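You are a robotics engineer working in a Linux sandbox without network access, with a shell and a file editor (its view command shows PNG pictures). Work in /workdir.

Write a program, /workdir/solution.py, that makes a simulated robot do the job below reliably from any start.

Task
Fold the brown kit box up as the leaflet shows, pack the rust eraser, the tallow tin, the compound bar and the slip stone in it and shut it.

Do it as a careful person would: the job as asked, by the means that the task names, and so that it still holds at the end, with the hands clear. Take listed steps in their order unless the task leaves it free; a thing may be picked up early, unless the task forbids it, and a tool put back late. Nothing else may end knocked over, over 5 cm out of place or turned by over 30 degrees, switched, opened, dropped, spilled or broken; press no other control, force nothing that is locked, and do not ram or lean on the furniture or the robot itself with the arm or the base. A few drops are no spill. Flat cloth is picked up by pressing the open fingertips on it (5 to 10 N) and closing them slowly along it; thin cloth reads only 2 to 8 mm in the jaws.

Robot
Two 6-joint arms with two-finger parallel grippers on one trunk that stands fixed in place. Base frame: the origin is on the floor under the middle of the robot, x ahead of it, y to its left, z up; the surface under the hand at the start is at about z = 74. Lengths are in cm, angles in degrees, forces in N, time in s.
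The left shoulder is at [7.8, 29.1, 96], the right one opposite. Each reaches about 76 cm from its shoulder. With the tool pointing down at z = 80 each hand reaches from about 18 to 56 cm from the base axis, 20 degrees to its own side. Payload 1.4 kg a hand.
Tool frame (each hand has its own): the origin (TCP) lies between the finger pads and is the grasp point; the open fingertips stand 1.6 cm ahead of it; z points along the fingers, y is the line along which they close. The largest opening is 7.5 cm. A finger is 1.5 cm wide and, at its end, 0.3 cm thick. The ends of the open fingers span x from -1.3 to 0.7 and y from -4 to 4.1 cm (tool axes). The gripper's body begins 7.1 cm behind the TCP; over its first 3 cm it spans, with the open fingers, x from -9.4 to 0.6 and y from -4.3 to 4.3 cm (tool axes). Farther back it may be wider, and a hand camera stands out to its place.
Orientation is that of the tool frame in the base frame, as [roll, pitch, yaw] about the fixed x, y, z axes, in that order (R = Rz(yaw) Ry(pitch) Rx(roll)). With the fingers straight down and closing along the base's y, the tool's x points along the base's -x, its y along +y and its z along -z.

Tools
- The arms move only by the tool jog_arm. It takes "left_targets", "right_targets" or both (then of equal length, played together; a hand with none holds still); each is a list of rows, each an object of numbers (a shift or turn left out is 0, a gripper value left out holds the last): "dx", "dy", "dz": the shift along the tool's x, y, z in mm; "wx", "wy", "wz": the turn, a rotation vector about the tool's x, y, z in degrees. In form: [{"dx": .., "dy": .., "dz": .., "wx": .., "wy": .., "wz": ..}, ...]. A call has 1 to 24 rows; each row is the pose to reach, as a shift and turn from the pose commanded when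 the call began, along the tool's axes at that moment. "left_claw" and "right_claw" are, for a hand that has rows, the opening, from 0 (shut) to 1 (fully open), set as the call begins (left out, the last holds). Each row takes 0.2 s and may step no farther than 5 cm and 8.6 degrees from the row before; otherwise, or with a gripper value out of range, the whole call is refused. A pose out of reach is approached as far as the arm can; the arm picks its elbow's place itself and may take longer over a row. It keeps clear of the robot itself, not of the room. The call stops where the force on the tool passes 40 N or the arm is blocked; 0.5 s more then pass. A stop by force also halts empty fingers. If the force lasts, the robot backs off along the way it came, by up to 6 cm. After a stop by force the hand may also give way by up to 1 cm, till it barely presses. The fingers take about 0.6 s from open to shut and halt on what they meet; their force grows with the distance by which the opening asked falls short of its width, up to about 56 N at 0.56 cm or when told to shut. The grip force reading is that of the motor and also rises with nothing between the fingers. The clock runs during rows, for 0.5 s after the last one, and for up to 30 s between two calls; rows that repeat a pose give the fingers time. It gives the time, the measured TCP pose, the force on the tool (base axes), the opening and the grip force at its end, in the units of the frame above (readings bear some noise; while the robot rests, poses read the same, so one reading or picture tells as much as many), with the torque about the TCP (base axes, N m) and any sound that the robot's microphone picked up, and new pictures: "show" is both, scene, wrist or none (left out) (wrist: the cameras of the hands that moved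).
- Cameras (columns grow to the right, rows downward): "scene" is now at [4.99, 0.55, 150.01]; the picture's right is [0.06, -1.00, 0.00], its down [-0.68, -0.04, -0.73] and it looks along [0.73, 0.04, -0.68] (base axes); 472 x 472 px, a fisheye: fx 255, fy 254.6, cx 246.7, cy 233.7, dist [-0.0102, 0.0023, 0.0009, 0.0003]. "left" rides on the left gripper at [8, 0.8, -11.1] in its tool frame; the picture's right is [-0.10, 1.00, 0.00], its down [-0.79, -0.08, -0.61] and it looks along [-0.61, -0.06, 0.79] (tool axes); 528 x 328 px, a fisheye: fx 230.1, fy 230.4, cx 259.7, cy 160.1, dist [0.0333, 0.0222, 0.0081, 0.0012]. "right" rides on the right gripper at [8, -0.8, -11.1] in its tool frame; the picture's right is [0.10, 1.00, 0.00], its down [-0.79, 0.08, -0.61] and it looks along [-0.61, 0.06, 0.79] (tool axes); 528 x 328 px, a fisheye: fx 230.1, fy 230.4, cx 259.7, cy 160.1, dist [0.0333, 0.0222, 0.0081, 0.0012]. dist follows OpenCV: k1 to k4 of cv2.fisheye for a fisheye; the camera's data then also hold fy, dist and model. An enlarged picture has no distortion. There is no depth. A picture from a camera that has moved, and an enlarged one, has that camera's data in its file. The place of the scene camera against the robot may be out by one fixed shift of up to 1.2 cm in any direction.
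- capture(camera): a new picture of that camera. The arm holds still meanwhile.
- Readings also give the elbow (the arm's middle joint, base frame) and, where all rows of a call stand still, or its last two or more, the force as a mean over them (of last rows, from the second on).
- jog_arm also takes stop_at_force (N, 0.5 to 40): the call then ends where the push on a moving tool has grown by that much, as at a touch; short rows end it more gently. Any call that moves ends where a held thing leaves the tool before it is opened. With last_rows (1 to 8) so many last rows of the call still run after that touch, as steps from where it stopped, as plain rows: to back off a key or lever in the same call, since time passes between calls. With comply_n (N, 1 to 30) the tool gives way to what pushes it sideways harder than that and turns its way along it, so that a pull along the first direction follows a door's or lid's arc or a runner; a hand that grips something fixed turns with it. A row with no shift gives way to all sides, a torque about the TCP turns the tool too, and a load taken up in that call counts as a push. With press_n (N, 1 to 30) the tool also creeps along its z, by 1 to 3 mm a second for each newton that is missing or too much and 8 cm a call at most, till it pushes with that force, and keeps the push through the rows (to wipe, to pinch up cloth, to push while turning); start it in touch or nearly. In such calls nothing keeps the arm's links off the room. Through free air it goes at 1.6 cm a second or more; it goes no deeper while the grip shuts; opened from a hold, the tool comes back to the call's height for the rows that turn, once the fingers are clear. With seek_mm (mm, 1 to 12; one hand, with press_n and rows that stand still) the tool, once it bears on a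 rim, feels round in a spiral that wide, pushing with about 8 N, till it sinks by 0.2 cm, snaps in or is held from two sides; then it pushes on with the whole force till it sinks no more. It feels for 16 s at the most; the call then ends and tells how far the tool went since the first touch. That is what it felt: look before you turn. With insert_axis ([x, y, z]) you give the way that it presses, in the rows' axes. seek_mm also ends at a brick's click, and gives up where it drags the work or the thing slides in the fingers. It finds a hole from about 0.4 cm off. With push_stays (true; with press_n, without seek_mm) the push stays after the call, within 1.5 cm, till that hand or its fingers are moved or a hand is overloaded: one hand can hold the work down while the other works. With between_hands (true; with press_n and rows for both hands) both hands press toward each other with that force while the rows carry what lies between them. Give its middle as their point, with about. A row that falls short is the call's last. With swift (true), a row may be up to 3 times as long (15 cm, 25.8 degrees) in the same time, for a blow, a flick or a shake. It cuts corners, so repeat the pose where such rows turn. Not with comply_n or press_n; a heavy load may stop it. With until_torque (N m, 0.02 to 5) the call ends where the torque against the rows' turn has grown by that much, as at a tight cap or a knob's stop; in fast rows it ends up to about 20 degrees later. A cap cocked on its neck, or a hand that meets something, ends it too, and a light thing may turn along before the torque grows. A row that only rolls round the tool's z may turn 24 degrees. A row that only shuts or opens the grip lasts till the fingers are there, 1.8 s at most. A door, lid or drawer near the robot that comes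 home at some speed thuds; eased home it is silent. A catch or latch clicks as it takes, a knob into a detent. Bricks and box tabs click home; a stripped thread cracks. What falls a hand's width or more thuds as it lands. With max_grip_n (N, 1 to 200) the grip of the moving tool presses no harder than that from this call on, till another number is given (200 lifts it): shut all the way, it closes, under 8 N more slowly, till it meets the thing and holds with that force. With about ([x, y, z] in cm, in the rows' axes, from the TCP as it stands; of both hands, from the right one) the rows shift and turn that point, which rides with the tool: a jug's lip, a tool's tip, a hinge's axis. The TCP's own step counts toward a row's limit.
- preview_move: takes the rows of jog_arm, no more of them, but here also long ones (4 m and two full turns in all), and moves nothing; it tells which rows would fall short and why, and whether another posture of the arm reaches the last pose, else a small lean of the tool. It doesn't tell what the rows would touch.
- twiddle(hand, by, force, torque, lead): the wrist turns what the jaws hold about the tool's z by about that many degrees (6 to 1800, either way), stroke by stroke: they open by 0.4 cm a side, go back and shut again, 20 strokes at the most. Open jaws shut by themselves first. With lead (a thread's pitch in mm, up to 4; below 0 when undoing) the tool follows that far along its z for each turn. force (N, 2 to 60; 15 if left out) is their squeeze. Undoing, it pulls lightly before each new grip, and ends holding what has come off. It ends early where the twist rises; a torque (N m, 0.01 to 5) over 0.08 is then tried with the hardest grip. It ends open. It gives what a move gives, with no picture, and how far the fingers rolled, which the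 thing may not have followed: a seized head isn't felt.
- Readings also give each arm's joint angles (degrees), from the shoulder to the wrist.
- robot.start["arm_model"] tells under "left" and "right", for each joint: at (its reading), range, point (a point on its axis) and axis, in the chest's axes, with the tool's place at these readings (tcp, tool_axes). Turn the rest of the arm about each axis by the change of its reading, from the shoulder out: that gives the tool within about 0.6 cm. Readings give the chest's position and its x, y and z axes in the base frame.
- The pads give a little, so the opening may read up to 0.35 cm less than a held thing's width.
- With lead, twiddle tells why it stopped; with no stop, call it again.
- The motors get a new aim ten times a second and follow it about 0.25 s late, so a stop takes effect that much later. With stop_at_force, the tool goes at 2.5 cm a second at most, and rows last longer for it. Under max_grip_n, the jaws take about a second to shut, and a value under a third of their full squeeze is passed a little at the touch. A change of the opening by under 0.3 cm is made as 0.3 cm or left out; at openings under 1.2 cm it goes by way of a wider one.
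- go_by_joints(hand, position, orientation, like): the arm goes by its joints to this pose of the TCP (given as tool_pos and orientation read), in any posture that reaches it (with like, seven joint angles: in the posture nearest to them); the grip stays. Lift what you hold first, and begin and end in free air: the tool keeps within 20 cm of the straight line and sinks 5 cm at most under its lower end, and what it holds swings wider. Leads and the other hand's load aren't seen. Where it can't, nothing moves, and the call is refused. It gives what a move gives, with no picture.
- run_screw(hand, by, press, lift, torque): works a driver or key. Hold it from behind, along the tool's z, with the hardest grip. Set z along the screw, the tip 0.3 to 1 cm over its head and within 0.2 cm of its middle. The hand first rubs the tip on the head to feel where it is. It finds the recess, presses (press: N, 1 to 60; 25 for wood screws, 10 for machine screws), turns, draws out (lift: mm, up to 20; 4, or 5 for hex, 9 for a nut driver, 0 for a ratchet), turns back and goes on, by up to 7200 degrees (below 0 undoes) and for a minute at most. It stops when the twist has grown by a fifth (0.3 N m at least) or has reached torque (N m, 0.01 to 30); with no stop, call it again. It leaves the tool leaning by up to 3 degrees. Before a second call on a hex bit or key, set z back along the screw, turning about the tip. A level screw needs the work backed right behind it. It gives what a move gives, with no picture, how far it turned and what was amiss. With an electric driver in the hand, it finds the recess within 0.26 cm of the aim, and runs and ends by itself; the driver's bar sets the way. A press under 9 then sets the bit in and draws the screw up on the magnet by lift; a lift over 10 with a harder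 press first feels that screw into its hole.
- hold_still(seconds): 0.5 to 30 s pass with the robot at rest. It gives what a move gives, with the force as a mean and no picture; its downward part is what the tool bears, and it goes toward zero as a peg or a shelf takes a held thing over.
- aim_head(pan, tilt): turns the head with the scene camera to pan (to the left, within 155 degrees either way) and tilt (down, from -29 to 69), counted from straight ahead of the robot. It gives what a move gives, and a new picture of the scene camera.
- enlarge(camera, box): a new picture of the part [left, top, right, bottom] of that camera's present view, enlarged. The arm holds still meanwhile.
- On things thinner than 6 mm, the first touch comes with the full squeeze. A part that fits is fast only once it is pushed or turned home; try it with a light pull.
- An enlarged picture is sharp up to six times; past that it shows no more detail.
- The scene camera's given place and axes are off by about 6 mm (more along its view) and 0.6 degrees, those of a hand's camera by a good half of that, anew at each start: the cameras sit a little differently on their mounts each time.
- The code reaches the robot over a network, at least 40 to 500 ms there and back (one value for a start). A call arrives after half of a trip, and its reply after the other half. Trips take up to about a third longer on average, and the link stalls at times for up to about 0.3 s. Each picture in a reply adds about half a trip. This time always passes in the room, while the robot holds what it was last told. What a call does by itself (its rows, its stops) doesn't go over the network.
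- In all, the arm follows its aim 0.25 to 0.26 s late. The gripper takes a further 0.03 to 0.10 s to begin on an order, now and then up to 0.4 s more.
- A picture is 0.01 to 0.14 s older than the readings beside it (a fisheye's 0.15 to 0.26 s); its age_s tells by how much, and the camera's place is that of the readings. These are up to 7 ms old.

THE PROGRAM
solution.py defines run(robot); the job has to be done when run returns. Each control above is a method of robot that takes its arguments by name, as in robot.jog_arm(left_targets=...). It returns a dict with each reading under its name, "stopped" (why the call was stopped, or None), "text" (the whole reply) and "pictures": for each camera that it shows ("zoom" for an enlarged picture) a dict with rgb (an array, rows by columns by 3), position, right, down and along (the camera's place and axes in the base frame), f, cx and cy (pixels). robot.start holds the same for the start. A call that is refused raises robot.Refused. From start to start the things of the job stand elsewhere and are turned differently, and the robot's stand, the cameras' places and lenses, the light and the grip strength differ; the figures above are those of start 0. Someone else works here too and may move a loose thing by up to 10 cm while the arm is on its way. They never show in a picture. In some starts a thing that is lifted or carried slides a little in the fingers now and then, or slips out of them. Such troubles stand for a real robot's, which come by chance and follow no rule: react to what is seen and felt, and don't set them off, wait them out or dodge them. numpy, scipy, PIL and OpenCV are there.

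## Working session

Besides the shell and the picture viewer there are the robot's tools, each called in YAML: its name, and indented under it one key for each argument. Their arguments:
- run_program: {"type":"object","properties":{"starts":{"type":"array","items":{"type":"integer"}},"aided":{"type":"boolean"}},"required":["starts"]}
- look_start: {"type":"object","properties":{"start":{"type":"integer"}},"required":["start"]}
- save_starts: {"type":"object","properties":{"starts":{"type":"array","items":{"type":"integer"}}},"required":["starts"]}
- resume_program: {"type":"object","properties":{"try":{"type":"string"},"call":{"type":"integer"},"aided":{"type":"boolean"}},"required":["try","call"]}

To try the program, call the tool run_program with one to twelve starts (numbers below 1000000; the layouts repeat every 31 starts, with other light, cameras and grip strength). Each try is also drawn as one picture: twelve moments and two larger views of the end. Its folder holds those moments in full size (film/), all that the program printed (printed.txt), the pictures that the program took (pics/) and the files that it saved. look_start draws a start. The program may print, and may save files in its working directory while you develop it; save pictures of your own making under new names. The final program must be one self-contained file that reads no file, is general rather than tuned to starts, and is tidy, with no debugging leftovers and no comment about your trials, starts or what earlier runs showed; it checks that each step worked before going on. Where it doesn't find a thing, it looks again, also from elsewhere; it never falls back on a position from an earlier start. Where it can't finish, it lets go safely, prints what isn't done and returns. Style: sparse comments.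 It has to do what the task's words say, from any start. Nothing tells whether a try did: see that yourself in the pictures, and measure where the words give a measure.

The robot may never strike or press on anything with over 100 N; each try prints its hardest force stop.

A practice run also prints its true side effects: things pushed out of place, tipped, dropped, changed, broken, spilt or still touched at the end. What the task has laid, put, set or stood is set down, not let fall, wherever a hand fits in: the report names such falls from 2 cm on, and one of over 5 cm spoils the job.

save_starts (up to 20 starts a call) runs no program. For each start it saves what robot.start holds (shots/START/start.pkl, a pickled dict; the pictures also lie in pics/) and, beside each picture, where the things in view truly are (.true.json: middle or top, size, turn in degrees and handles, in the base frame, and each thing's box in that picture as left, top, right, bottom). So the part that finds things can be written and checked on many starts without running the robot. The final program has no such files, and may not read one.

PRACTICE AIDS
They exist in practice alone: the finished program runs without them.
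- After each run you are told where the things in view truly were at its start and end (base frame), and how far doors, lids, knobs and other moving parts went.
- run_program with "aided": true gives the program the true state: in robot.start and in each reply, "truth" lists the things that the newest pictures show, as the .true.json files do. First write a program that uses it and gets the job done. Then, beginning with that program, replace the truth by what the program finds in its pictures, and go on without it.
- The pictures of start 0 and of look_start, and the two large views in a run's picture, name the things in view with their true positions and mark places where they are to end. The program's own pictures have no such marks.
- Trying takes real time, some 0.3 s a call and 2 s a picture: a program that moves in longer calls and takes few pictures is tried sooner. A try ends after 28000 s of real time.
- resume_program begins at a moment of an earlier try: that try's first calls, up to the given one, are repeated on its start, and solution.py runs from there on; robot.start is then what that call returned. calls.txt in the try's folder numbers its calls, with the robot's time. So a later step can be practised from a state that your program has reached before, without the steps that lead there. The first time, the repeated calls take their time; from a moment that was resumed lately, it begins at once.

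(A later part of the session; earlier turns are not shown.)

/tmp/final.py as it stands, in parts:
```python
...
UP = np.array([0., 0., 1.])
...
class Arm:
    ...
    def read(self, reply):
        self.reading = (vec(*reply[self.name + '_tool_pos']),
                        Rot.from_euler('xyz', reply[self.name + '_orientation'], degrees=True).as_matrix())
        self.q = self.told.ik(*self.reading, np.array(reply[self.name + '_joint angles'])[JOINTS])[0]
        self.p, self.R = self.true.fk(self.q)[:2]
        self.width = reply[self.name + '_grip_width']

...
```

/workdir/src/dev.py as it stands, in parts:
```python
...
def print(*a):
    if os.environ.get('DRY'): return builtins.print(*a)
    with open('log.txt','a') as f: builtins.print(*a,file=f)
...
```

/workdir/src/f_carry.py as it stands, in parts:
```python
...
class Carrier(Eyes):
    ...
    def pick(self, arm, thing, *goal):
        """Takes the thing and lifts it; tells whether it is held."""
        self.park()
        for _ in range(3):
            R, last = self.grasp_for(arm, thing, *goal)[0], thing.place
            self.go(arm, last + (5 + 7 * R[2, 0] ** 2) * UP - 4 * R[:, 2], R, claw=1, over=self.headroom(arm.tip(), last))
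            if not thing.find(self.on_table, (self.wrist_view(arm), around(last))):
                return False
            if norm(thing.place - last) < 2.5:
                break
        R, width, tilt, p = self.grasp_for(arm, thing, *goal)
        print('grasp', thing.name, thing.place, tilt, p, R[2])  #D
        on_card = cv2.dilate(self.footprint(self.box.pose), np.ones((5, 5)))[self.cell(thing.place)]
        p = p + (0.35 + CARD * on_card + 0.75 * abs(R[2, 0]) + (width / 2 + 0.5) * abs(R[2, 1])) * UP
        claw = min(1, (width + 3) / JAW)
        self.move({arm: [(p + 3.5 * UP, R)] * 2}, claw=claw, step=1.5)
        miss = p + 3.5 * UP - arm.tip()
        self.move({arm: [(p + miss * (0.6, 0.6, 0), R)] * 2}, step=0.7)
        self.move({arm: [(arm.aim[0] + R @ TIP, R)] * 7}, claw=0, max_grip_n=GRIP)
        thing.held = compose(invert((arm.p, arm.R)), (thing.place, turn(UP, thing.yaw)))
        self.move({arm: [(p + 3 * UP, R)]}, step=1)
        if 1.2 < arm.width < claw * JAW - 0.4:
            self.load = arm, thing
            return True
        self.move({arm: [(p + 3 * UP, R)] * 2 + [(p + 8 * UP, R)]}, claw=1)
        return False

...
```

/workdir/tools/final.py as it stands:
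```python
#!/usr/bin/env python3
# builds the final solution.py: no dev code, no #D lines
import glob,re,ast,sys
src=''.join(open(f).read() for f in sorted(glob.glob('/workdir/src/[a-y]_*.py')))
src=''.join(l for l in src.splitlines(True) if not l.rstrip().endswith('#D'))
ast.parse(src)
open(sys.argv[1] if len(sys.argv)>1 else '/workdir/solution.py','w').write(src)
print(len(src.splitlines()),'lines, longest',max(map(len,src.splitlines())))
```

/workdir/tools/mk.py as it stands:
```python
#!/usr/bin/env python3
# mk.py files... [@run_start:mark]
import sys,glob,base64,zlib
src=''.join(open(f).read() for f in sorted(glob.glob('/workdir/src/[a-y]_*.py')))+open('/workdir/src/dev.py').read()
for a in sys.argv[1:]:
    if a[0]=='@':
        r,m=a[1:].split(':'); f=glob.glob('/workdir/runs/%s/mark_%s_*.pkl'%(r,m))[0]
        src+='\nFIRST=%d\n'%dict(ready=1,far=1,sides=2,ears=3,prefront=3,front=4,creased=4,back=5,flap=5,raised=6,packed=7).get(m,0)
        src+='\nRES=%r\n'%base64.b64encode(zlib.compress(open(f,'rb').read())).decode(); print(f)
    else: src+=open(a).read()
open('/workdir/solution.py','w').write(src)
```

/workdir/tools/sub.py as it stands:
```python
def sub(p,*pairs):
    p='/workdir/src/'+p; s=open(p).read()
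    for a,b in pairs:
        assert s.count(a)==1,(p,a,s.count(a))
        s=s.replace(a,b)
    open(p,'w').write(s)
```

```bash
cd /workdir && for d in runs/088_*; do echo $d; cut -c1-170 $d/log.txt | grep -v "^\[.*look"; done
```

```text
runs/088_start10
grasp rust eraser [68.3 35.4 74. ] 42 [68.3 35.4 74. ] [-0.7  0.  -0.7]
[26] down l at [ 9.1 44.5 -0.1] off [-0.8 -0.1 -0.1] F [ 2.9  0.3 -7.9] w 3.77
grasp tallow tin [ 33.5 -30.5  74. ] 0 [ 33.5 -30.5  74. ] [ 0.  0. -1.]
[38] down r at [-21.1 -29.2  -0. ] off [-0.   0.1 -0. ] F [-0.5  0.  -4.4] w 5.08
grasp slip stone [ 48.9 -28.3  74. ] 0 [ 48.9 -28.3  74. ] [ 0.  0. -1.]
[50] down r at [ -6.5 -31.7  -0. ] off [-0.1  0.2 -0. ] F [-0.6  0.1 -4.5] w 2.55
grasp compound bar [35.5 32.6 74. ] 0 [35.5 32.6 74. ] [ 0.  0. -1.]
[62] down l at [-8.1 44.6  0.1] off [ 0.1 -0.1  0.1] F [-0.8  0.  -5.6] w 2.96
runs/088_start13
grasp rust eraser [72.3 35.8 74. ] 45.0 [72.3 35.8 74. ] [-0.7  0.  -0.7]
[26] down l at [28.4 34.6 -0.2] off [-0.2  0.6 -0.2] F [-0.7 -0.8 -4.7] w 6.16
grasp compound bar [45.5 32.  74. ] 0 [45.5 32.  74. ] [ 0.  0. -1.]
[38] down l at [20.6 41.3  0.1] off [-0.1  0.3  0.1] F [-0.6 -0.1 -5.3] w 2.92
runs/088_start14
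grasp slip stone [ 68.3 -47.1  74. ] 42 [ 68.3 -47.1  74. ] [-0.7  0.  -0.7]
[26] down r at [ 11.5 -31.9  -0.2] off [-0.8  0.3 -0.2] F [ 2.9 -0.2 -7. ] w 2.5
grasp compound bar [51.1 28.3 74. ] 0 [51.1 28.3 74. ] [ 0.  0. -1.]
[38] down l at [-18.2  44.4  -0.3] off [-0.3  0.  -0.3] F [-0.4 -0.6 -2.7] w 2.95
runs/088_start36
grasp rust eraser [75.6 46.2 74. ] 55 [75.6 46.2 74. ] [-0.8  0.  -0.6]
[36] down l at [16.6 37.3 -0.3] off [-0.8  0.  -0.3] F [ 2.3 -1.1 -6. ] w 3.77
grasp slip stone [ 68.2 -42.9  74. ] 50 [ 68.2 -42.9  74. ] [-0.8  0.  -0.6]
[48] down r at [-16.7 -35.7  -0.3] off [-0.9  0.5 -0.3] F [ 4.3 -2.5 -9.4] w 2.55
grasp compound bar [44.1 33.3 74. ] 0 [44.1 33.3 74. ] [ 0.  0. -1.]
[60] down l at [ 8.2 44.3 -0.2] off [-0.1 -0.  -0.2] F [-0.6  0.  -3.6] w 2.92
runs/088_start5
grasp rust eraser [75.3 45.6 74. ] 55 [75.3 45.6 74. ] [-0.8  0.  -0.6]
[28] down l at [16.7 37.4 -0.3] off [-1.2  0.3 -0.3] F [  7.1  -2.2 -11.1] w 3.81
grasp slip stone [ 68.8 -43.   74. ] 50 [ 68.8 -43.   74. ] [-0.8  0.  -0.6]
[40] down r at [-16.5 -35.6  -0.4] off [-1.2  0.7 -0.4] F [  6.   -3.6 -11.5] w 2.53
grasp compound bar [44.4 33.4 74. ] 0 [44.4 33.4 74. ] [ 0.  0. -1.]
[52] down l at [ 8.5 44.2 -0.2] off [-0.4  0.1 -0.2] F [-1.1 -0.2 -4.5] w 2.94
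runs/088_start625
grasp rust eraser [75.6 46.5 74. ] 55 [75.6 46.5 74. ] [-0.8  0.  -0.6]
[38] down l at [16.9 36.5 -0.1] off [-0.4  0.1 -0.1] F [ 1.9 -1.  -5.8] w 3.78
grasp slip stone [ 69.2 -42.4  74. ] 50 [ 69.2 -42.4  74. ] [-0.8  0.  -0.6]
[50] down r at [-17.4 -35.8  -0.4] off [-1.   0.4 -0.4] F [ 4.  -2.4 -9.2] w 2.55
grasp compound bar [44.3 33.6 74. ] 0 [44.3 33.6 74. ] [ 0.  0. -1.]
  [58] stopped in row 4 (left hand): the held thing left the tool; the commanded pose is now the 
grasp compound bar [44.1 33.5 74. ] 0 [44.1 33.5 74. ] [ 0.  0. -1.]
[75] down l at [ 8.6 44.4 -0.2] off [ 0.   0.1 -0.2] F [-0.1 -0.1 -2.9] w 2.97
```

```bash
cd /workdir && sed -n 16,34p runs/088_start625/calls.txt | tr '\n' ';'; echo; sed -n 16,34p runs/088_start36/calls.txt | tr '\n' ';'; ls runs/088_start625/pics | grep png | tail -16 | tr '\n' ' '; python3 -c "
import cv2,numpy as np,glob
fs=sorted(glob.glob('runs/088_start625/pics/*_left.png'))[8:11]+sorted(glob.glob('runs/088_start36/pics/*_left.png'))[8:11]
print(fs)
ims=[cv2.imread(f) for f in fs]
cv2.imwrite('/tmp/w.png',np.vstack([np.hstack(ims[:3]),np.hstack(ims[3:])]))
"
```

```text
16 37.9 s enlarge;17 41.7 s jog_arm;18 42.0 s capture;19 45.0 s jog_arm;20 45.1 s capture;21 48.2 s jog_arm;22 48.5 s enlarge;23 51.5 s jog_arm;24 51.6 s enlarge;25 52.0 s enlarge;26 55.4 s jog_arm;27 58.7 s jog_arm;28 58.9 s capture;29 61.3 s jog_arm;30 61.5 s capture;31 64.4 s jog_arm;32 66.5 s jog_arm;33 69.7 s jog_arm;34 71.2 s jog_arm;
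16 37.3 s enlarge;17 41.0 s jog_arm;18 41.1 s capture;19 44.0 s jog_arm;20 44.1 s capture;21 47.1 s jog_arm;22 47.2 s enlarge;23 50.2 s jog_arm;24 50.3 s enlarge;25 50.5 s enlarge;26 53.9 s jog_arm;27 57.1 s jog_arm;28 57.2 s capture;29 59.9 s jog_arm;30 62.0 s jog_arm;31 65.3 s jog_arm;32 66.7 s jog_arm;33 69.0 s jog_arm;34 70.6 s jog_arm;018_right.png 021_zoom.png 023_left.png 026_left.png 028_zoom.png 031_zoom.png 032_zoom.png 036_left.png 038_left.png 055_right.png 070_left.png 079_zoom.png 082_zoom.png 083_zoom.png 086_left.png 100_scene.png ['runs/088_start625/pics/023_left.png', 'runs/088_start625/pics/026_left.png', 'runs/088_start625/pics/036_left.png', 'runs/088_start36/pics/022_left.png', 'runs/088_start36/pics/025_left.png', 'runs/088_start36/pics/035_left.png']
```

View /tmp/w.png

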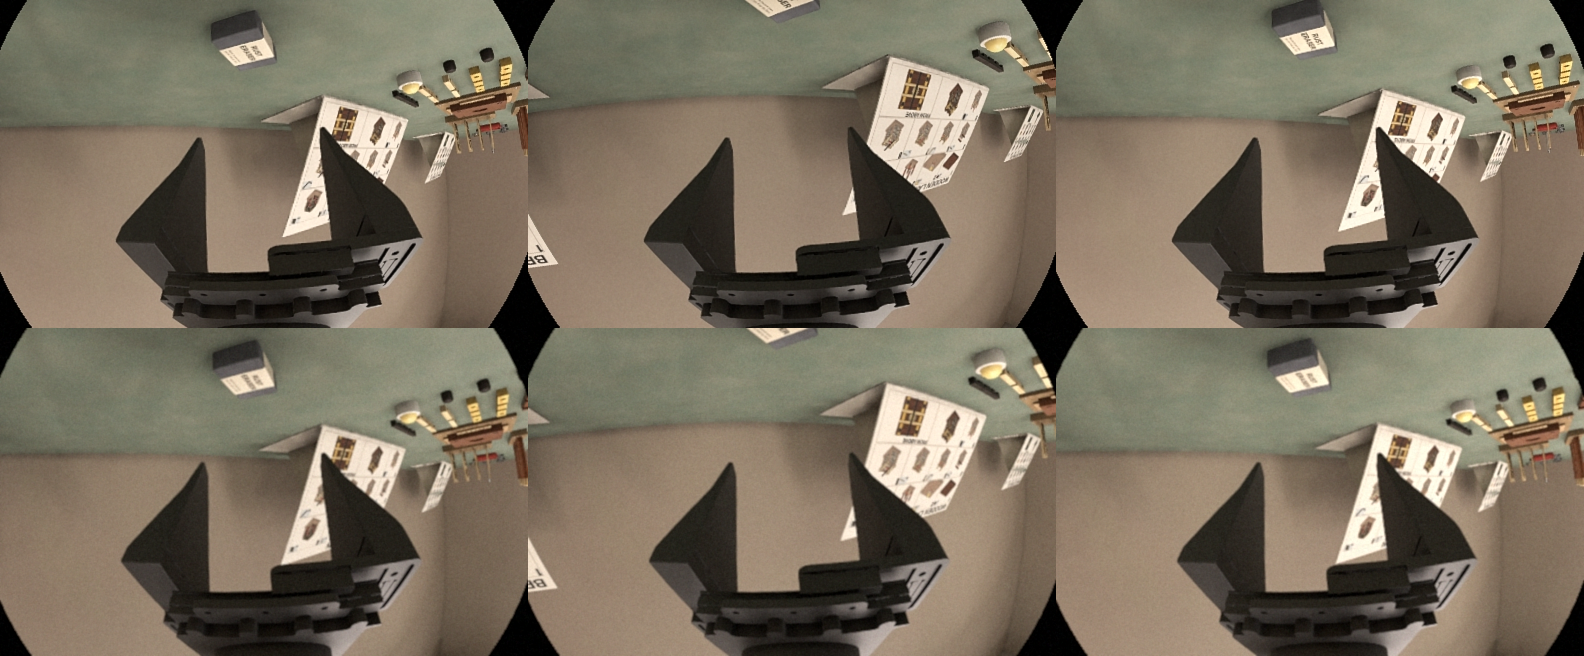

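```bash
cd /workdir && python3 - <<'EOF'
exec(open('tools/sub.py').read())
sub('f_carry.py',('(5 + 7 * R[2, 0] ** 2) * UP','(5 + 2 * R[2, 0] ** 2) * UP'))
EOF
python3 tools/final.py; python3 tools/unused.py
```

```text
1537 lines, longest 133
unused def run 1522
unused local pick tilt 869
```

run_program:
  starts: [656,640,643,644,645,646,648,687]

```text
start 656: the program ran to its end; ended at 1142 s after 499 calls; force stops 0; side effects: none; picture: runs/089_start656/film.png
truly, at the start (base frame, cm): brown kit box middle [52.1, 3.3, 74.1], turned 23.0 degrees; rust eraser middle [73.7, 44.6, 75.0], turned 52.0 degrees; brown kit box inside top [52.0, 3.5, 74.3], turned 23.0 degrees; tallow tin middle [54.4, -45.9, 75.0], turned 108.0 degrees; compound bar middle [44.1, 33.0, 75.3], turned 144.0 degrees; slip stone middle [68.3, -43.2, 74.9], turned 129.0 degrees; brown kit box left back ear middle [36.3, 8.8, 74.1], turned to 0.0 degrees (shut 90.0, open 0.0); brown kit box left lid wing middle [32.8, 19.8, 74.1], turned to 0.0 degrees (shut 90.0, open 0.0); brown kit box back wall middle [47.6, 13.9, 74.1], turned to 0.0 degrees (shut 90.0, open 0.0); brown kit box lid middle [43.3, 23.9, 74.1], turned to -0.0 degrees (shut 90.0, open 0.0); brown kit box left side middle [40.7, -1.5, 74.1], turned to 0.0 degrees (shut 90.0, open 0.0); brown kit box lid flap middle [39.2, 33.5, 74.1], turned to 0.0 degrees (shut 90.0, open 0.0); brown kit box right lid wing middle [53.6, 28.7, 74.1], turned to 0.0 degrees (shut 90.0, open 0.0); brown kit box left front ear middle [45.1, -11.9, 74.1], turned to 0.0 degrees (shut 90.0, open 0.0); brown kit box right back ear middle [59.1, 18.6, 74.1], turned to 0.0 degrees (shut 90.0, open 0.0); brown kit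 box front wall middle [56.6, -7.2, 74.1], turned to -0.0 degrees (shut 90.0, open 0.0)
truly, at the end (base frame, cm): brown kit box middle [41.6, -4.9, 74.1], turned -3.0 degrees; rust eraser middle [51.4, 43.4, 75.0], turned -3.0 degrees; brown kit box inside top [41.6, -4.7, 74.3], turned -3.0 degrees; tallow tin middle [54.4, -45.9, 75.0], turned 108.0 degrees; compound bar middle [42.1, 47.2, 75.0], turned -154.0 degrees; slip stone middle [51.8, -35.6, 74.9], turned 173.0 degrees; brown kit box lid flap middle [43.3, 24.9, 85.7], turned to 8.3 degrees (shut 90.0, open 0.0); brown kit box left lid wing middle [31.5, 16.8, 80.6], turned to -2.0 degrees (shut 90.0, open 0.0); brown kit box lid middle [42.8, 15.8, 80.5], turned to -0.6 degrees (shut 90.0, open 0.0); brown kit box wall top middle [41.1, -13.2, 79.7], turned to 80.7 degrees (shut 90.0, open 0.0); brown kit box left front ear middle [34.4, -12.9, 77.0], turned to 89.6 degrees (shut 90.0, open 0.0); brown kit box front wall middle [41.1, -13.6, 76.9], turned to 89.6 degrees (shut 90.0, open 0.0); brown kit box inner wall middle [41.2, -12.9, 77.1], turned to 98.4 degrees (shut 90.0, open 0.0); brown kit box right lid wing middle [51.6, 14.6, 82.6], turned to 98.9 degrees (shut 90.0, open 0.0); brown kit box right front ear middle [47.9, -13.6, 77.0], turned to 89.6 degrees (shut 90.0, open 0.0); brown kit box left side middle [31.9, -4.4, 76.9], turned to 88.7 degrees (shut 90.0, open 0.0)
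truly, parts that move: brown kit box left back ear turns from 90 (shut) to 0 (open) degrees: 0 at the start, -25.1 to 167.6 on the way, 90.4 at the end; brown kit box left lid wing turns from 90 (shut) to 0 (open) degrees: 0 at the start, -14.8 to 29.6 on the way, -2 at the end; brown kit box back wall turns from 90 (shut) to 0 (open) degrees: 0 at the start, -3.8 to 90.5 on the way, 28.3 at the end; brown kit box lid turns from 90 (shut) to 0 (open) degrees: -0 at the start, -0.7 to 4.2 on the way, -0.6 at the end; brown kit box left side turns from 90 (shut) to 0 (open) degrees: 0 at the start, -2.1 to 145.3 on the way, 88.7 at the end; brown kit box lid flap turns from 90 (shut) to 0 (open) degrees: 0 at the start, 0 to 30.7 on the way, 8.3 at the end; brown kit box right lid wing turns from 90 (shut) to 0 (open) degrees: 0 at the start, 0 to 172 on the way, 98.9 at the end; brown kit box left front ear turns from 90 (shut) to 0 (open) degrees: 0 at the start, -25.1 to 166.4 on the way, 89.6 at the end
Stopped: the wing does not stay folded. Not done: the wings and the flap, packing, shutting the lid.

start 640: the program ran to its end; ended at 1202 s after 534 calls; force stops 0; side effects: none; picture: runs/089_start640/film.png
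truly, at the start (base frame, cm): brown kit box middle [44.7, -13.9, 74.2], turned -157.0 degrees; rust eraser middle [31.1, 32.8, 75.0], turned -101.0 degrees; brown kit box inside top [44.8, -14.0, 74.3], turned -157.0 degrees; tallow tin middle [30.4, -51.0, 75.0], turned 41.0 degrees; compound bar middle [49.1, 29.2, 75.0], turned -21.0 degrees; slip stone middle [28.7, -32.1, 74.9], turned 17.0 degrees; brown kit box right side middle [33.3, -18.8, 74.2], turned to -0.0 degrees (shut 90.0, open 0.0); brown kit box right back ear middle [37.8, -29.2, 74.2], turned to -0.0 degrees (shut 90.0, open 0.0); brown kit box back wall middle [49.3, -24.4, 74.2], turned to -0.1 degrees (shut 90.0, open 0.0); brown kit box right front ear middle [28.9, -8.5, 74.2], turned to 0.0 degrees (shut 90.0, open 0.0); post cap middle [31.5, 60.0, 74.8], turned -90.0 degrees; post cap middle [36.7, 60.0, 74.8], turned -90.0 degrees; brown kit box front wall middle [40.2, -3.4, 74.2], turned to 0.0 degrees (shut 90.0, open 0.0); brown kit box right lid wing middle [43.3, -39.2, 74.2], turned to -0.0 degrees (shut 90.0, open 0.0); post cap middle [41.9, 60.0, 74.8], turned -90.0 degrees; brown kit box wall top middle [38.9, -0.6, 74.2], turned to -0.0 degrees (shut 90.0, open 0.0)
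truly, at the end (base frame, cm): brown kit box middle [38.5, 6.0, 74.1], turned -179.0 degrees; compound bar middle [33.7, 9.2, 75.3], turned 0.0 degrees; brown kit box wall top middle [38.4, 14.3, 79.7], turned to 81.0 degrees (shut 90.0, open 0.0); brown kit box right front ear middle [31.7, 14.2, 76.9], turned to 89.6 degrees (shut 90.0, open 0.0); brown kit box front wall middle [38.4, 14.6, 76.9], turned to 89.6 degrees (shut 90.0, open 0.0); brown kit box inner wall middle [38.4, 13.9, 77.0], turned to 98.2 degrees (shut 90.0, open 0.0); brown kit box lid flap middle [38.4, 13.5, 76.7], turned to 85.8 degrees (shut 90.0, open 0.0); post cap middle [36.7, 60.0, 74.8], turned -90.0 degrees; post cap middle [41.9, 60.0, 74.8], turned -90.0 degrees; brown kit box right side middle [28.8, 5.8, 76.9], turned to 89.7 degrees (shut 90.0, open 0.0); brown kit box right lid wing middle [29.5, 5.4, 77.2], turned to 94.3 degrees (shut 90.0, open 0.0); brown kit box lid middle [38.5, 5.3, 79.3], turned to 94.1 degrees (shut 90.0, open 0.0); post cap middle [47.1, 60.0, 74.8], turned -90.0 degrees; brown kit box right back ear middle [31.9, -2.4, 76.9], turned to 90.3 degrees (shut 90.0, open 0.0); brown kit box left lid wing middle [47.4, 5.7, 77.2], turned to 97.5 degrees (shut 90.0, open 0.0); light puck middle [53.5, 60.0, 75.4], turned -90.0 degrees
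truly, parts that move: brown kit box right side turns from 90 (shut) to 0 (open) degrees: -0 at the start, -0 to 157 on the way, 89.7 at the end; brown kit box right back ear turns from 90 (shut) to 0 (open) degrees: -0 at the start, -65.5 to 168.5 on the way, 90.3 at the end; brown kit box back wall turns from 90 (shut) to 0 (open) degrees: -0.1 at the start, -3.4 to 90.4 on the way, 88.2 at the end; brown kit box right front ear turns from 90 (shut) to 0 (open) degrees: 0 at the start, -65.5 to 166.4 on the way, 89.6 at the end; brown kit box front wall turns from 90 (shut) to 0 (open) degrees: 0 at the start, -0.2 to 90.5 on the way, 89.6 at the end; brown kit box right lid wing turns from 90 (shut) to 0 (open) degrees: -0 at the start, -0 to 166 on the way, 94.3 at the end; brown kit box wall top turns from 90 (shut) to 0 (open) degrees: -0 at the start, -0 to 97.1 on the way, 81 at the end; brown kit box lid turns from 90 (shut) to 0 (open) degrees: 0.1 at the start, -0.8 to 94.1 on the way, 94.1 at the end
The box is folded, packed and shut.

start 643: the program ran to its end; ended at 1315 s after 565 calls; force stops 0; side effects: none; picture: runs/089_start643/film.png
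truly, at the start (base frame, cm): brown kit box middle [31.2, 0.9, 74.1], turned 0.0 degrees; rust eraser middle [47.7, 39.1, 75.0], turned 89.0 degrees; brown kit box inside top [31.2, 1.1, 74.3], turned 0.0 degrees; tallow tin middle [30.3, -30.5, 75.0], turned 103.0 degrees; compound bar middle [40.0, 46.4, 75.0], turned -150.0 degrees; slip stone middle [49.5, -24.9, 74.9], turned 87.0 degrees; brown kit box wall top middle [31.1, -13.6, 74.1], turned to -0.0 degrees (shut 90.0, open 0.0); brown kit box front wall middle [31.1, -10.5, 74.1], turned to -0.0 degrees (shut 90.0, open 0.0); brown kit box inner wall middle [31.0, -16.7, 74.1], turned to -0.0 degrees (shut 90.0, open 0.0); brown kit box right front ear middle [43.5, -10.4, 74.1], turned to -0.0 degrees (shut 90.0, open 0.0); brown kit box left front ear middle [18.7, -10.3, 74.1], turned to -0.0 degrees (shut 90.0, open 0.0); brown kit box right side middle [43.6, 0.8, 74.1], turned to 0.0 degrees (shut 90.0, open 0.0); brown kit box back wall middle [31.3, 12.3, 74.1], turned to -0.0 degrees (shut 90.0, open 0.0); brown kit box left side middle [18.8, 1.0, 74.1], turned to 0.0 degrees (shut 90.0, open 0.0); brown kit box lid middle [31.3, 23.2, 74.1], turned to 0.0 degrees (shut 90.0, open 0.0); brown kit box left back ear middle [18.9, 12.3, 74.1], turned to 0.0 degrees (shut 90.0, open 0.0)
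truly, at the end (base frame, cm): brown kit box middle [38.7, -6.0, 74.1], turned 0.0 degrees; compound bar middle [34.7, -2.8, 75.3], turned -180.0 degrees; brown kit box wall top middle [38.7, -14.3, 79.7], turned to 80.8 degrees (shut 90.0, open 0.0); brown kit box front wall middle [38.7, -14.7, 76.9], turned to 89.6 degrees (shut 90.0, open 0.0); brown kit box inner wall middle [38.7, -13.9, 77.0], turned to 98.3 degrees (shut 90.0, open 0.0); brown kit box lid flap middle [38.7, -13.5, 76.7], turned to 85.8 degrees (shut 90.0, open 0.0); brown kit box left side middle [29.1, -6.0, 76.9], turned to 89.7 degrees (shut 90.0, open 0.0); brown kit box left lid wing middle [29.7, -5.6, 77.2], turned to 94.7 degrees (shut 90.0, open 0.0); brown kit box lid middle [38.7, -5.3, 79.3], turned to 94.1 degrees (shut 90.0, open 0.0); brown kit box left back ear middle [32.0, 2.3, 76.9], turned to 90.3 degrees (shut 90.0, open 0.0); brown kit box right lid wing middle [47.6, -5.6, 77.2], turned to 97.9 degrees (shut 90.0, open 0.0); brown kit box back wall middle [38.7, 2.8, 76.9], turned to 88.2 degrees (shut 90.0, open 0.0); brown kit box right side middle [48.4, -6.0, 76.9], turned to 89.6 degrees (shut 90.0, open 0.0)
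truly, parts that move: brown kit box wall top turns from 90 (shut) to 0 (open) degrees: -0 at the start, -0 to 98 on the way, 80.8 at the end; brown kit box front wall turns from 90 (shut) to 0 (open) degrees: -0 at the start, -0.1 to 90.6 on the way, 89.6 at the end; brown kit box inner wall turns from 90 (shut) to 0 (open) degrees: -0 at the start, -0 to 108.4 on the way, 98.3 at the end; brown kit box right front ear turns from 90 (shut) to 0 (open) degrees: -0 at the start, -18.8 to 166.3 on the way, 89.6 at the end; brown kit box left front ear turns from 90 (shut) to 0 (open) degrees: -0 at the start, -31.3 to 168.5 on the way, 89.6 at the end; brown kit box right side turns from 90 (shut) to 0 (open) degrees: 0 at the start, 0 to 143.1 on the way, 89.6 at the end; brown kit box back wall turns from 90 (shut) to 0 (open) degrees: -0 at the start, -3.9 to 90.5 on the way, 88.2 at the end; brown kit box left side turns from 90 (shut) to 0 (open) degrees: 0 at the start, 0 to 147.7 on the way, 89.7 at the end
The box is folded, packed and shut.

start 644: the program ran to its end; ended at 397 s after 192 calls; force stops 0; side effects: none; picture: runs/089_start644/film.png
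truly, at the start (base frame, cm): brown kit box middle [54.5, -6.9, 74.1], turned 35.0 degrees; rust eraser middle [56.6, 38.8, 75.0], turned 177.0 degrees; brown kit box inside top [54.4, -6.8, 74.3], turned 35.0 degrees; tallow tin middle [43.2, -37.4, 75.0], turned 18.0 degrees; compound bar middle [49.8, 49.7, 75.0], turned 130.0 degrees; slip stone middle [53.9, -31.9, 74.9], turned -163.0 degrees; brown kit box left side middle [44.3, -14.0, 74.1], turned to 0.0 degrees (shut 90.0, open 0.0); brown kit box left back ear middle [37.9, -4.7, 74.1], turned to 0.0 degrees (shut 90.0, open 0.0); brown kit box left front ear middle [50.8, -23.2, 74.1], turned to -0.0 degrees (shut 90.0, open 0.0); brown kit box left lid wing middle [32.3, 5.3, 74.1], turned to 0.0 degrees (shut 90.0, open 0.0); brown kit box back wall middle [48.0, 2.5, 74.1], turned to -0.0 degrees (shut 90.0, open 0.0); brown kit box front wall middle [61.0, -16.3, 74.1], turned to -0.0 degrees (shut 90.0, open 0.0); brown kit box wall top middle [62.8, -18.8, 74.1], turned to -0.0 degrees (shut 90.0, open 0.0); brown kit box inner wall middle [64.5, -21.3, 74.1], turned to -0.0 degrees (shut 90.0, open 0.0); brown kit box lid middle [41.8, 11.5, 74.1], turned to -0.0 degrees (shut 90.0, open 0.0); brown kit box lid flap middle [35.9, 20.0, 74.1], turned to 0.0 degrees (shut 90.0, open 0.0)
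truly, at the end (base frame, cm): brown kit box middle [45.0, -6.6, 74.1], turned 3.0 degrees; rust eraser middle [56.6, 38.8, 75.0], turned 177.0 degrees; brown kit box inside top [45.0, -6.5, 74.3], turned 3.0 degrees; tallow tin middle [43.2, -37.4, 75.0], turned 18.0 degrees; compound bar middle [49.8, 49.7, 75.0], turned 130.0 degrees; slip stone middle [51.1, -41.7, 74.9], turned 165.0 degrees; brown kit box left front ear middle [34.8, -18.5, 76.6], turned to -8.4 degrees (shut 90.0, open 0.0); brown kit box lid flap middle [43.0, 26.1, 74.2], turned to 0.2 degrees (shut 90.0, open 0.0); brown kit box inner wall middle [46.0, -24.2, 74.2], turned to 0.0 degrees (shut 90.0, open 0.0); brown kit box left lid wing middle [32.3, 15.3, 74.2], turned to 0.0 degrees (shut 90.0, open 0.0); brown kit box wall top middle [45.8, -21.1, 74.2], turned to 0.2 degrees (shut 90.0, open 0.0); brown kit box lid middle [43.7, 15.7, 74.1], turned to -0.0 degrees (shut 90.0, open 0.0); brown kit box front wall middle [45.7, -18.0, 74.2], turned to 0.1 degrees (shut 90.0, open 0.0); brown kit box left side middle [34.5, -7.3, 76.8], turned to 72.2 degrees (shut 90.0, open 0.0); brown kit box left back ear middle [33.4, 3.9, 76.6], turned to -8.4 degrees (shut 90.0, open 0.0); brown kit box right front ear middle [55.9, -17.2, 76.9], turned to -6.3 degrees (shut 90.0, open 0.0)
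truly, parts that move: brown kit box left side turns from 90 (shut) to 0 (open) degrees: 0 at the start, -2.3 to 143.7 on the way, 72.2 at the end; brown kit box left back ear turns from 90 (shut) to 0 (open) degrees: 0 at the start, -20.8 to 0 on the way, -8.4 at the end; brown kit box left front ear turns from 90 (shut) to 0 (open) degrees: -0 at the start, -20.9 to 0.1 on the way, -8.4 at the end; brown kit box left lid wing turns from 90 (shut) to 0 (open) degrees: 0 at the start, 0 to 0 on the way, 0 at the end; brown kit box back wall turns from 90 (shut) to 0 (open) degrees: -0 at the start, -0.1 to 10.4 on the way, 0 at the end; brown kit box front wall turns from 90 (shut) to 0 (open) degrees: -0 at the start, -0 to 0.2 on the way, 0.1 at the end; brown kit box wall top turns from 90 (shut) to 0 (open) degrees: -0 at the start, -0 to 0.3 on the way, 0.2 at the end; brown kit box inner wall turns from 90 (shut) to 0 (open) degrees: -0 at the start, -0 to -0 on the way, 0 at the end
Stopped: the side does not stay folded. Not done: the side walls, the ears, the front wall, the back wall, the wings and the flap, packing, shutting the lid.

start 645: the program ran to its end; ended at 1253 s after 572 calls; force stops 0; side effects: none; picture: runs/089_start645/film.png
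truly, at the start (base frame, cm): brown kit box middle [33.9, -11.9, 74.1], turned -4.0 degrees; rust eraser middle [28.8, 32.3, 75.0], turned -171.0 degrees; brown kit box inside top [33.9, -11.7, 74.3], turned -4.0 degrees; tallow tin middle [36.3, -45.4, 75.0], turned 103.0 degrees; compound bar middle [40.2, 27.5, 75.0], turned 61.0 degrees; slip stone middle [51.4, -51.2, 74.9], turned 0.0 degrees; brown kit box wall top middle [32.8, -26.3, 74.1], turned to -0.0 degrees (shut 90.0, open 0.0); brown kit box inner wall middle [32.5, -29.4, 74.1], turned to -0.0 degrees (shut 90.0, open 0.0); brown kit box front wall middle [33.0, -23.3, 74.1], turned to -0.0 degrees (shut 90.0, open 0.0); brown kit box right front ear middle [45.4, -24.0, 74.1], turned to -0.0 degrees (shut 90.0, open 0.0); brown kit box left front ear middle [20.6, -22.1, 74.1], turned to -0.0 degrees (shut 90.0, open 0.0); post cap middle [31.7, 60.0, 74.8], turned -90.0 degrees; post cap middle [26.5, 60.0, 74.8], turned -90.0 degrees; post cap middle [36.9, 60.0, 74.8], turned -90.0 degrees; brown kit box lid flap middle [36.4, 20.8, 74.1], turned to 0.0 degrees (shut 90.0, open 0.0); brown kit box right side middle [46.3, -12.8, 74.1], turned to 0.0 degrees (shut 90.0, open 0.0)
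truly, at the end (base frame, cm): brown kit box middle [41.9, -4.4, 74.1], turned 0.0 degrees; compound bar middle [37.8, -1.1, 75.3], turned 0.0 degrees; brown kit box wall top middle [41.8, -12.8, 79.7], turned to 81.5 degrees (shut 90.0, open 0.0); post cap middle [31.7, 60.0, 74.8], turned -90.0 degrees; brown kit box front wall middle [41.8, -13.1, 76.9], turned to 89.5 degrees (shut 90.0, open 0.0); post cap middle [26.5, 60.0, 74.8], turned -90.0 degrees; post cap middle [36.9, 60.0, 74.8], turned -90.0 degrees; brown kit box inner wall middle [41.8, -12.4, 77.0], turned to 97.6 degrees (shut 90.0, open 0.0); brown kit box lid flap middle [41.8, -12.0, 76.7], turned to 85.4 degrees (shut 90.0, open 0.0); post cap middle [42.1, 60.0, 74.8], turned -90.0 degrees; light puck middle [48.5, 60.0, 75.4], turned -90.0 degrees; brown kit box left side middle [32.2, -4.4, 76.9], turned to 89.7 degrees (shut 90.0, open 0.0); brown kit box left lid wing middle [32.9, -3.9, 77.2], turned to 96.1 degrees (shut 90.0, open 0.0); brown kit box lid middle [41.9, -3.7, 79.3], turned to 94.4 degrees (shut 90.0, open 0.0); brown kit box left back ear middle [35.2, 4.0, 76.9], turned to 89.5 degrees (shut 90.0, open 0.0); walnut rail middle [29.7, 72.0, 74.6], turned -90.0 degrees
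truly, parts that move: brown kit box wall top turns from 90 (shut) to 0 (open) degrees: -0 at the start, -0 to 97.7 on the way, 81.5 at the end; brown kit box inner wall turns from 90 (shut) to 0 (open) degrees: -0 at the start, -0 to 108.7 on the way, 97.6 at the end; brown kit box front wall turns from 90 (shut) to 0 (open) degrees: -0 at the start, -0 to 90.6 on the way, 89.5 at the end; brown kit box right front ear turns from 90 (shut) to 0 (open) degrees: -0 at the start, -20.7 to 167.5 on the way, 89.6 at the end; brown kit box left front ear turns from 90 (shut) to 0 (open) degrees: -0 at the start, -68.9 to 167.5 on the way, 89.6 at the end; brown kit box lid flap turns from 90 (shut) to 0 (open) degrees: 0 at the start, 0 to 116.2 on the way, 85.4 at the end; brown kit box right side turns from 90 (shut) to 0 (open) degrees: 0 at the start, 0 to 143.7 on the way, 88.8 at the end; brown kit box lid turns from 90 (shut) to 0 (open) degrees: 0 at the start, -0.6 to 94.5 on the way, 94.4 at the end
The box is folded, packed and shut.

start 646: the program ran to its end; ended at 1290 s after 560 calls; force stops 0; side effects: none; picture: runs/089_start646/film.png
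truly, at the start (base frame, cm): brown kit box middle [37.5, -7.8, 74.1], turned -32.0 degrees; rust eraser middle [41.1, 34.7, 75.0], turned 1.0 degrees; brown kit box inside top [37.6, -7.7, 74.3], turned -32.0 degrees; tallow tin middle [31.9, -45.1, 75.0], turned -99.0 degrees; compound bar middle [29.2, 34.5, 75.0], turned 48.0 degrees; slip stone middle [43.5, -35.4, 74.9], turned 177.0 degrees; brown kit box wall top middle [29.8, -20.2, 74.1], turned to -0.0 degrees (shut 90.0, open 0.0); brown kit box front wall middle [31.5, -17.5, 74.1], turned to -0.0 degrees (shut 90.0, open 0.0); brown kit box inner wall middle [28.2, -22.7, 74.1], turned to -0.0 degrees (shut 90.0, open 0.0); brown kit box right front ear middle [42.1, -23.9, 74.1], turned to -0.0 degrees (shut 90.0, open 0.0); brown kit box left front ear middle [21.0, -10.8, 74.1], turned to -0.0 degrees (shut 90.0, open 0.0); brown kit box right side middle [48.0, -14.4, 74.1], turned to 0.0 degrees (shut 90.0, open 0.0); brown kit box left side middle [26.9, -1.3, 74.1], turned to 0.0 degrees (shut 90.0, open 0.0); post cap middle [36.9, 70.0, 74.8], turned -90.0 degrees; post cap middle [31.7, 70.0, 74.8], turned -90.0 degrees; post cap middle [42.1, 70.0, 74.8], turned -90.0 degrees
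truly, at the end (base frame, cm): brown kit box middle [41.9, -5.6, 74.1], turned -2.0 degrees; compound bar middle [37.3, -1.7, 75.3], turned -2.0 degrees; brown kit box wall top middle [41.6, -13.9, 79.7], turned to 80.7 degrees (shut 90.0, open 0.0); brown kit box front wall middle [41.6, -14.3, 76.9], turned to 89.6 degrees (shut 90.0, open 0.0); brown kit box inner wall middle [41.6, -13.6, 77.1], turned to 98.4 degrees (shut 90.0, open 0.0); brown kit box lid flap middle [41.6, -13.1, 76.7], turned to 85.4 degrees (shut 90.0, open 0.0); brown kit box left side middle [32.2, -5.2, 76.9], turned to 89.7 degrees (shut 90.0, open 0.0); brown kit box left lid wing middle [33.0, -4.8, 77.2], turned to 97.5 degrees (shut 90.0, open 0.0); brown kit box lid middle [41.9, -4.9, 79.3], turned to 94.4 degrees (shut 90.0, open 0.0); brown kit box left back ear middle [35.5, 3.0, 76.9], turned to 89.9 degrees (shut 90.0, open 0.0); post cap middle [26.5, 70.0, 74.8], turned -90.0 degrees; brown kit box back wall middle [42.2, 3.2, 76.9], turned to 87.9 degrees (shut 90.0, open 0.0); brown kit box right lid wing middle [50.8, -5.5, 77.2], turned to 98.0 degrees (shut 90.0, open 0.0); brown kit box right side middle [51.6, -6.0, 76.9], turned to 89.7 degrees (shut 90.0, open 0.0); light puck middle [48.5, 70.0, 75.4], turned -90.0 degrees
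truly, parts that move: brown kit box wall top turns from 90 (shut) to 0 (open) degrees: -0 at the start, -0 to 98.2 on the way, 80.7 at the end; brown kit box front wall turns from 90 (shut) to 0 (open) degrees: -0 at the start, -0.1 to 90.7 on the way, 89.6 at the end; brown kit box inner wall turns from 90 (shut) to 0 (open) degrees: -0 at the start, -0 to 109 on the way, 98.4 at the end; brown kit box right front ear turns from 90 (shut) to 0 (open) degrees: -0 at the start, -27.9 to 166.7 on the way, 89.6 at the end; brown kit box left front ear turns from 90 (shut) to 0 (open) degrees: -0 at the start, -32.9 to 168.7 on the way, 89.6 at the end; brown kit box right side turns from 90 (shut) to 0 (open) degrees: 0 at the start, 0 to 146.5 on the way, 89.7 at the end; brown kit box left side turns from 90 (shut) to 0 (open) degrees: 0 at the start, 0 to 148.1 on the way, 89.7 at the end; brown kit box left lid wing turns from 90 (shut) to 0 (open) degrees: 0 at the start, 0 to 171.1 on the way, 97.5 at the end
The box is folded, packed and shut.

start 648: the program ran to its end; ended at 1091 s after 509 calls; force stops 0; side effects: none; picture: runs/089_start648/film.png
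truly, at the start (base frame, cm): brown kit box middle [52.6, -15.2, 74.1], turned 24.0 degrees; rust eraser middle [41.6, 19.1, 75.3], turned 62.0 degrees; brown kit box inside top [52.5, -15.1, 74.3], turned 24.0 degrees; tallow tin middle [49.4, -44.9, 75.0], turned -136.0 degrees; compound bar middle [55.7, 22.3, 75.0], turned -145.0 degrees; slip stone middle [59.7, -44.0, 74.9], turned 101.0 degrees; brown kit box left lid wing middle [32.9, 0.7, 74.2], turned to 0.0 degrees (shut 90.0, open 0.0); brown kit box left side middle [41.3, -20.4, 74.1], turned to -0.0 degrees (shut 90.0, open 0.0); brown kit box left back ear middle [36.6, -10.1, 74.1], turned to 0.0 degrees (shut 90.0, open 0.0); brown kit box lid flap middle [39.0, 14.6, 74.1], turned to -0.0 degrees (shut 90.0, open 0.0); brown kit box left front ear middle [46.0, -30.6, 74.1], turned to -0.0 degrees (shut 90.0, open 0.0); brown kit box lid middle [43.3, 5.1, 74.2], turned to 0.0 degrees (shut 90.0, open 0.0); brown kit box back wall middle [47.9, -4.8, 74.1], turned to 0.0 degrees (shut 90.0, open 0.0); brown kit box front wall middle [57.3, -25.6, 74.1], turned to -0.0 degrees (shut 90.0, open 0.0); brown kit box wall top middle [58.6, -28.4, 74.1], turned to -0.0 degrees (shut 90.0, open 0.0); brown kit box right lid wing middle [53.5, 10.1, 74.2], turned to 0.0 degrees (shut 90.0, open 0.0)
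truly, at the end (base frame, cm): brown kit box middle [40.9, -5.5, 74.1], turned -3.0 degrees; compound bar middle [36.9, -1.7, 75.3], turned 178.0 degrees; brown kit box wall top middle [40.5, -13.8, 79.7], turned to 81.3 degrees (shut 90.0, open 0.0); brown kit box front wall middle [40.5, -14.1, 76.9], turned to 89.6 degrees (shut 90.0, open 0.0); brown kit box inner wall middle [40.5, -13.4, 77.0], turned to 97.9 degrees (shut 90.0, open 0.0); brown kit box lid flap middle [40.5, -13.0, 76.7], turned to 85.4 degrees (shut 90.0, open 0.0); post cap middle [41.5, 60.0, 74.8], turned -90.0 degrees; post cap middle [46.7, 60.0, 74.8], turned -90.0 degrees; brown kit box left side middle [31.2, -5.0, 76.9], turned to 89.7 degrees (shut 90.0, open 0.0); brown kit box left lid wing middle [31.9, -4.6, 77.2], turned to 93.3 degrees (shut 90.0, open 0.0); brown kit box lid middle [40.9, -4.8, 79.3], turned to 94.5 degrees (shut 90.0, open 0.0); brown kit box left back ear middle [34.6, 3.2, 76.9], turned to 89.5 degrees (shut 90.0, open 0.0); post cap middle [51.9, 60.0, 74.8], turned -90.0 degrees; brown kit box back wall middle [41.3, 3.3, 76.9], turned to 87.9 degrees (shut 90.0, open 0.0); brown kit box right lid wing middle [49.8, -5.5, 77.2], turned to 97.1 degrees (shut 90.0, open 0.0); brown kit box right side middle [50.6, -6.0, 76.9], turned to 89.7 degrees (shut 90.0, open 0.0)
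truly, parts that move: brown kit box left lid wing turns from 90 (shut) to 0 (open) degrees: 0 at the start, -1.5 to 165.5 on the way, 93.3 at the end; brown kit box left side turns from 90 (shut) to 0 (open) degrees: -0 at the start, -1.4 to 148 on the way, 89.7 at the end; brown kit box left back ear turns from 90 (shut) to 0 (open) degrees: 0 at the start, -32.9 to 166.3 on the way, 89.5 at the end; brown kit box lid flap turns from 90 (shut) to 0 (open) degrees: -0 at the start, -0.1 to 116.1 on the way, 85.4 at the end; brown kit box left front ear turns from 90 (shut) to 0 (open) degrees: -0 at the start, -33 to 168 on the way, 89.6 at the end; brown kit box lid turns from 90 (shut) to 0 (open) degrees: 0 at the start, -0.7 to 94.5 on the way, 94.5 at the end; brown kit box back wall turns from 90 (shut) to 0 (open) degrees: 0 at the start, -2.4 to 90.4 on the way, 87.9 at the end; brown kit box front wall turns from 90 (shut) to 0 (open) degrees: -0 at the start, -0 to 90.6 on the way, 89.6 at the end
The box is folded, packed and shut.

start 687: the program ran to its end; ended at 488 s after 215 calls; force stops 0; side effects: none; picture: runs/089_start687/film.png
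truly, at the start (base frame, cm): brown kit box middle [52.1, 3.3, 74.1], turned 23.0 degrees; rust eraser middle [73.7, 44.6, 75.0], turned 52.0 degrees; brown kit box inside top [52.0, 3.5, 74.3], turned 23.0 degrees; tallow tin middle [54.4, -45.9, 75.0], turned 108.0 degrees; compound bar middle [44.1, 33.0, 75.3], turned 144.0 degrees; slip stone middle [68.3, -43.2, 74.9], turned 129.0 degrees; brown kit box lid flap middle [39.2, 33.5, 74.1], turned to 0.0 degrees (shut 90.0, open 0.0); brown kit box left lid wing middle [32.8, 19.8, 74.1], turned to 0.0 degrees (shut 90.0, open 0.0); brown kit box lid middle [43.3, 23.9, 74.1], turned to -0.0 degrees (shut 90.0, open 0.0); brown kit box right lid wing middle [53.6, 28.7, 74.1], turned to 0.0 degrees (shut 90.0, open 0.0); post cap middle [46.5, 70.0, 74.8], turned -90.0 degrees; post cap middle [51.7, 70.0, 74.8], turned -90.0 degrees; brown kit box left back ear middle [36.3, 8.8, 74.1], turned to 0.0 degrees (shut 90.0, open 0.0); brown kit box back wall middle [47.6, 13.9, 74.1], turned to 0.0 degrees (shut 90.0, open 0.0)
truly, at the end (base frame, cm): brown kit box middle [45.0, -7.0, 74.1], turned 1.0 degrees; rust eraser middle [52.4, 43.4, 75.0], turned 5.0 degrees; brown kit box inside top [45.0, -6.8, 74.3], turned 1.0 degrees; tallow tin middle [54.4, -45.9, 75.0], turned 108.0 degrees; compound bar middle [42.2, 47.5, 75.0], turned -153.0 degrees; slip stone middle [49.2, -36.4, 74.9], turned 172.0 degrees; brown kit box lid flap middle [44.2, 25.8, 74.2], turned to 0.3 degrees (shut 90.0, open 0.0); brown kit box left front ear middle [34.3, -18.5, 76.6], turned to -7.3 degrees (shut 90.0, open 0.0); brown kit box inner wall middle [45.4, -24.5, 74.2], turned to 0.0 degrees (shut 90.0, open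 0.0); brown kit box left lid wing middle [33.1, 15.4, 74.2], turned to -0.0 degrees (shut 90.0, open 0.0); brown kit box wall top middle [45.3, -21.5, 74.2], turned to 0.1 degrees (shut 90.0, open 0.0); brown kit box front wall middle [45.3, -18.4, 74.2], turned to 0.0 degrees (shut 90.0, open 0.0); brown kit box lid middle [44.4, 15.4, 74.2], turned to -0.1 degrees (shut 90.0, open 0.0); brown kit box left side middle [34.4, -7.2, 76.8], turned to 70.1 degrees (shut 90.0, open 0.0); brown kit box right front ear middle [55.7, -17.9, 76.9], turned to -13.2 degrees (shut 90.0, open 0.0); brown kit box left back ear middle [33.8, 4.0, 76.6], turned to -7.2 degrees (shut 90.0, open 0.0)
truly, parts that move: brown kit box lid flap turns from 90 (shut) to 0 (open) degrees: 0 at the start, 0 to 0.4 on the way, 0.3 at the end; brown kit box left lid wing turns from 90 (shut) to 0 (open) degrees: 0 at the start, 0 to 0 on the way, -0 at the end; brown kit box lid turns from 90 (shut) to 0 (open) degrees: -0 at the start, -0.1 to 0.1 on the way, -0.1 at the end; brown kit box right lid wing turns from 90 (shut) to 0 (open) degrees: 0 at the start, 0 to 4.1 on the way, 1.2 at the end; brown kit box left back ear turns from 90 (shut) to 0 (open) degrees: 0 at the start, -19.1 to 0 on the way, -7.2 at the end; brown kit box back wall turns from 90 (shut) to 0 (open) degrees: 0 at the start, -0.1 to 10.5 on the way, 0 at the end; brown kit box left front ear turns from 90 (shut) to 0 (open) degrees: 0 at the start, -19.1 to 0.1 on the way, -7.3 at the end; brown kit box right back ear turns from 90 (shut) to 0 (open) degrees: 0 at the start, -28.6 to 0.2 on the way, -13.2 at the end
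Stopped: the side does not stay folded. Not done: the side walls, the ears, the front wall, the back wall, the wings and the flap, packing, shutting the lid.
```

```bash
cd /workdir && python3 - <<'EOF'
exec(open('tools/sub.py').read())
sub('f_carry.py',('R, width, tilt, p = self.grasp_for','R, width, _, p = self.grasp_for'),("thing.place, tilt, p, R[2])","thing.place, p, R[2])"))
EOF
python3 tools/mk.py; cat tools/lg.sh; grep -n "#D" src/g_fold.py | head -30; grep -n "#D" src/h_job.py
```

```text
#!/bin/bash
# lg.sh run_start from to [grep -v pattern]
awk -v a=${2:-0} -v b=${3:-9999} '{if (match($0,/\[[0-9]+\]/)) n=substr($0,RSTART+1,RLENGTH-2)+0; if (n>=a && n<=b) print}' /workdir/runs/$1/log.txt | sed -E 's/ +/ /g; s/\[ /[/g; s/ \]/]/g; s/array//g; s/, approached as far as the arm can//; s/the arm can.t take that pose from this posture; //; s/ w [0-9.]+$/&/; s/([0-9])\.([] ])/\1\2/g' | grep -E "${4:-.}" | cut -c1-150
20:        self.st(arm, 'clamp')  #D
36:        self.ang('tilt', 'scene'); self.st(arm, 'top')  #D
55:        self.st(arm, 'down', pt)  #D
57:        self.st(arm, 'in', pt)  #D
83:            self.ang('lift', arm.name); self.st(arm, '60', pt)  #D
86:        self.ang('over', arm.name); self.st(arm, 'over', pt)  #D
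102:        self.st(holder, 'hold')  #D
111:        self.ang('lift', 'scene'); self.st(arm, 'top', pt)  #D
119:        self.st(holder, 'hold')  #D
127:        self.st(holder, 'hold')  #D
140:        self.st(arm, 'ear'); self.ang('ear', 'scene')  #D
143:        self.ang('swept', arm.name); self.st(arm, 'swept', pt)  #D
146:        self.ang('pinched', arm.name); self.st(arm, 'pinched')  #D
153:        self.st(holder, 'hold')  #D
184:        self.ang('up', arm.name); self.st(arm, 'up', pt)  #D
188:            if angle > 140: self.ang('rolled', arm.name); self.st(arm, 'rolled', pt)  #D
198:            self.ang('gather', arm.name); self.st(arm, 'gather', pt)  #D
209:                    self.ang('shut', arm.name); self.st(arm, 'shut')  #D
215:                self.ang('pinched', arm.name); self.st(arm, 'pinch')  #D
222:        self.ang('released', arm.name)  #D
227:        self.st(holder, 'hold')  #D
247:        self.st(arm, 'on top')  #D
251:                self.ang('pressed', arm.name); self.st(arm, 'pressed')  #D
258:        self.st(holder, 'hold')  #D
262:        self.st(arm, 'on')  #D
270:        self.ang('45', 'scene'); self.st(arm, '45'); self.st(holder, 'h')  #D
272:        self.ang('88', 'scene'); self.st(arm, '88'); self.st(holder, 'h')  #D
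274:        self.ang('free', 'scene')  #D
291:        self.st(holder, 'hold')  #D
298:        self.st(holder, 'hold')  #D
9:        print('edge', self.edge, 'leaflet', self.leaflet, 'box', self.box.middle, self.box.yaw, [t.place[:2] for t in self.things])  #D
13:            print('calibration', good)  #D
22:        self.mark('room')  #D
25:        self.mark('ready')  #D
85:        self.mark('far')  #D
87:        self.mark('sides')  #D
99:        self.mark('ears')  #D
108:        self.mark('prefront')  #D
124:                self.mark('front')  #D
142:        self.mark('creased')  #D
144:        self.mark('back')  #D
150:        self.mark('flap')  #D
153:        self.mark('raised')  #D
170:            self.where()  #D
173:                self.mark('packed')  #D
206:    steps = steps[FIRST:]  #D
```

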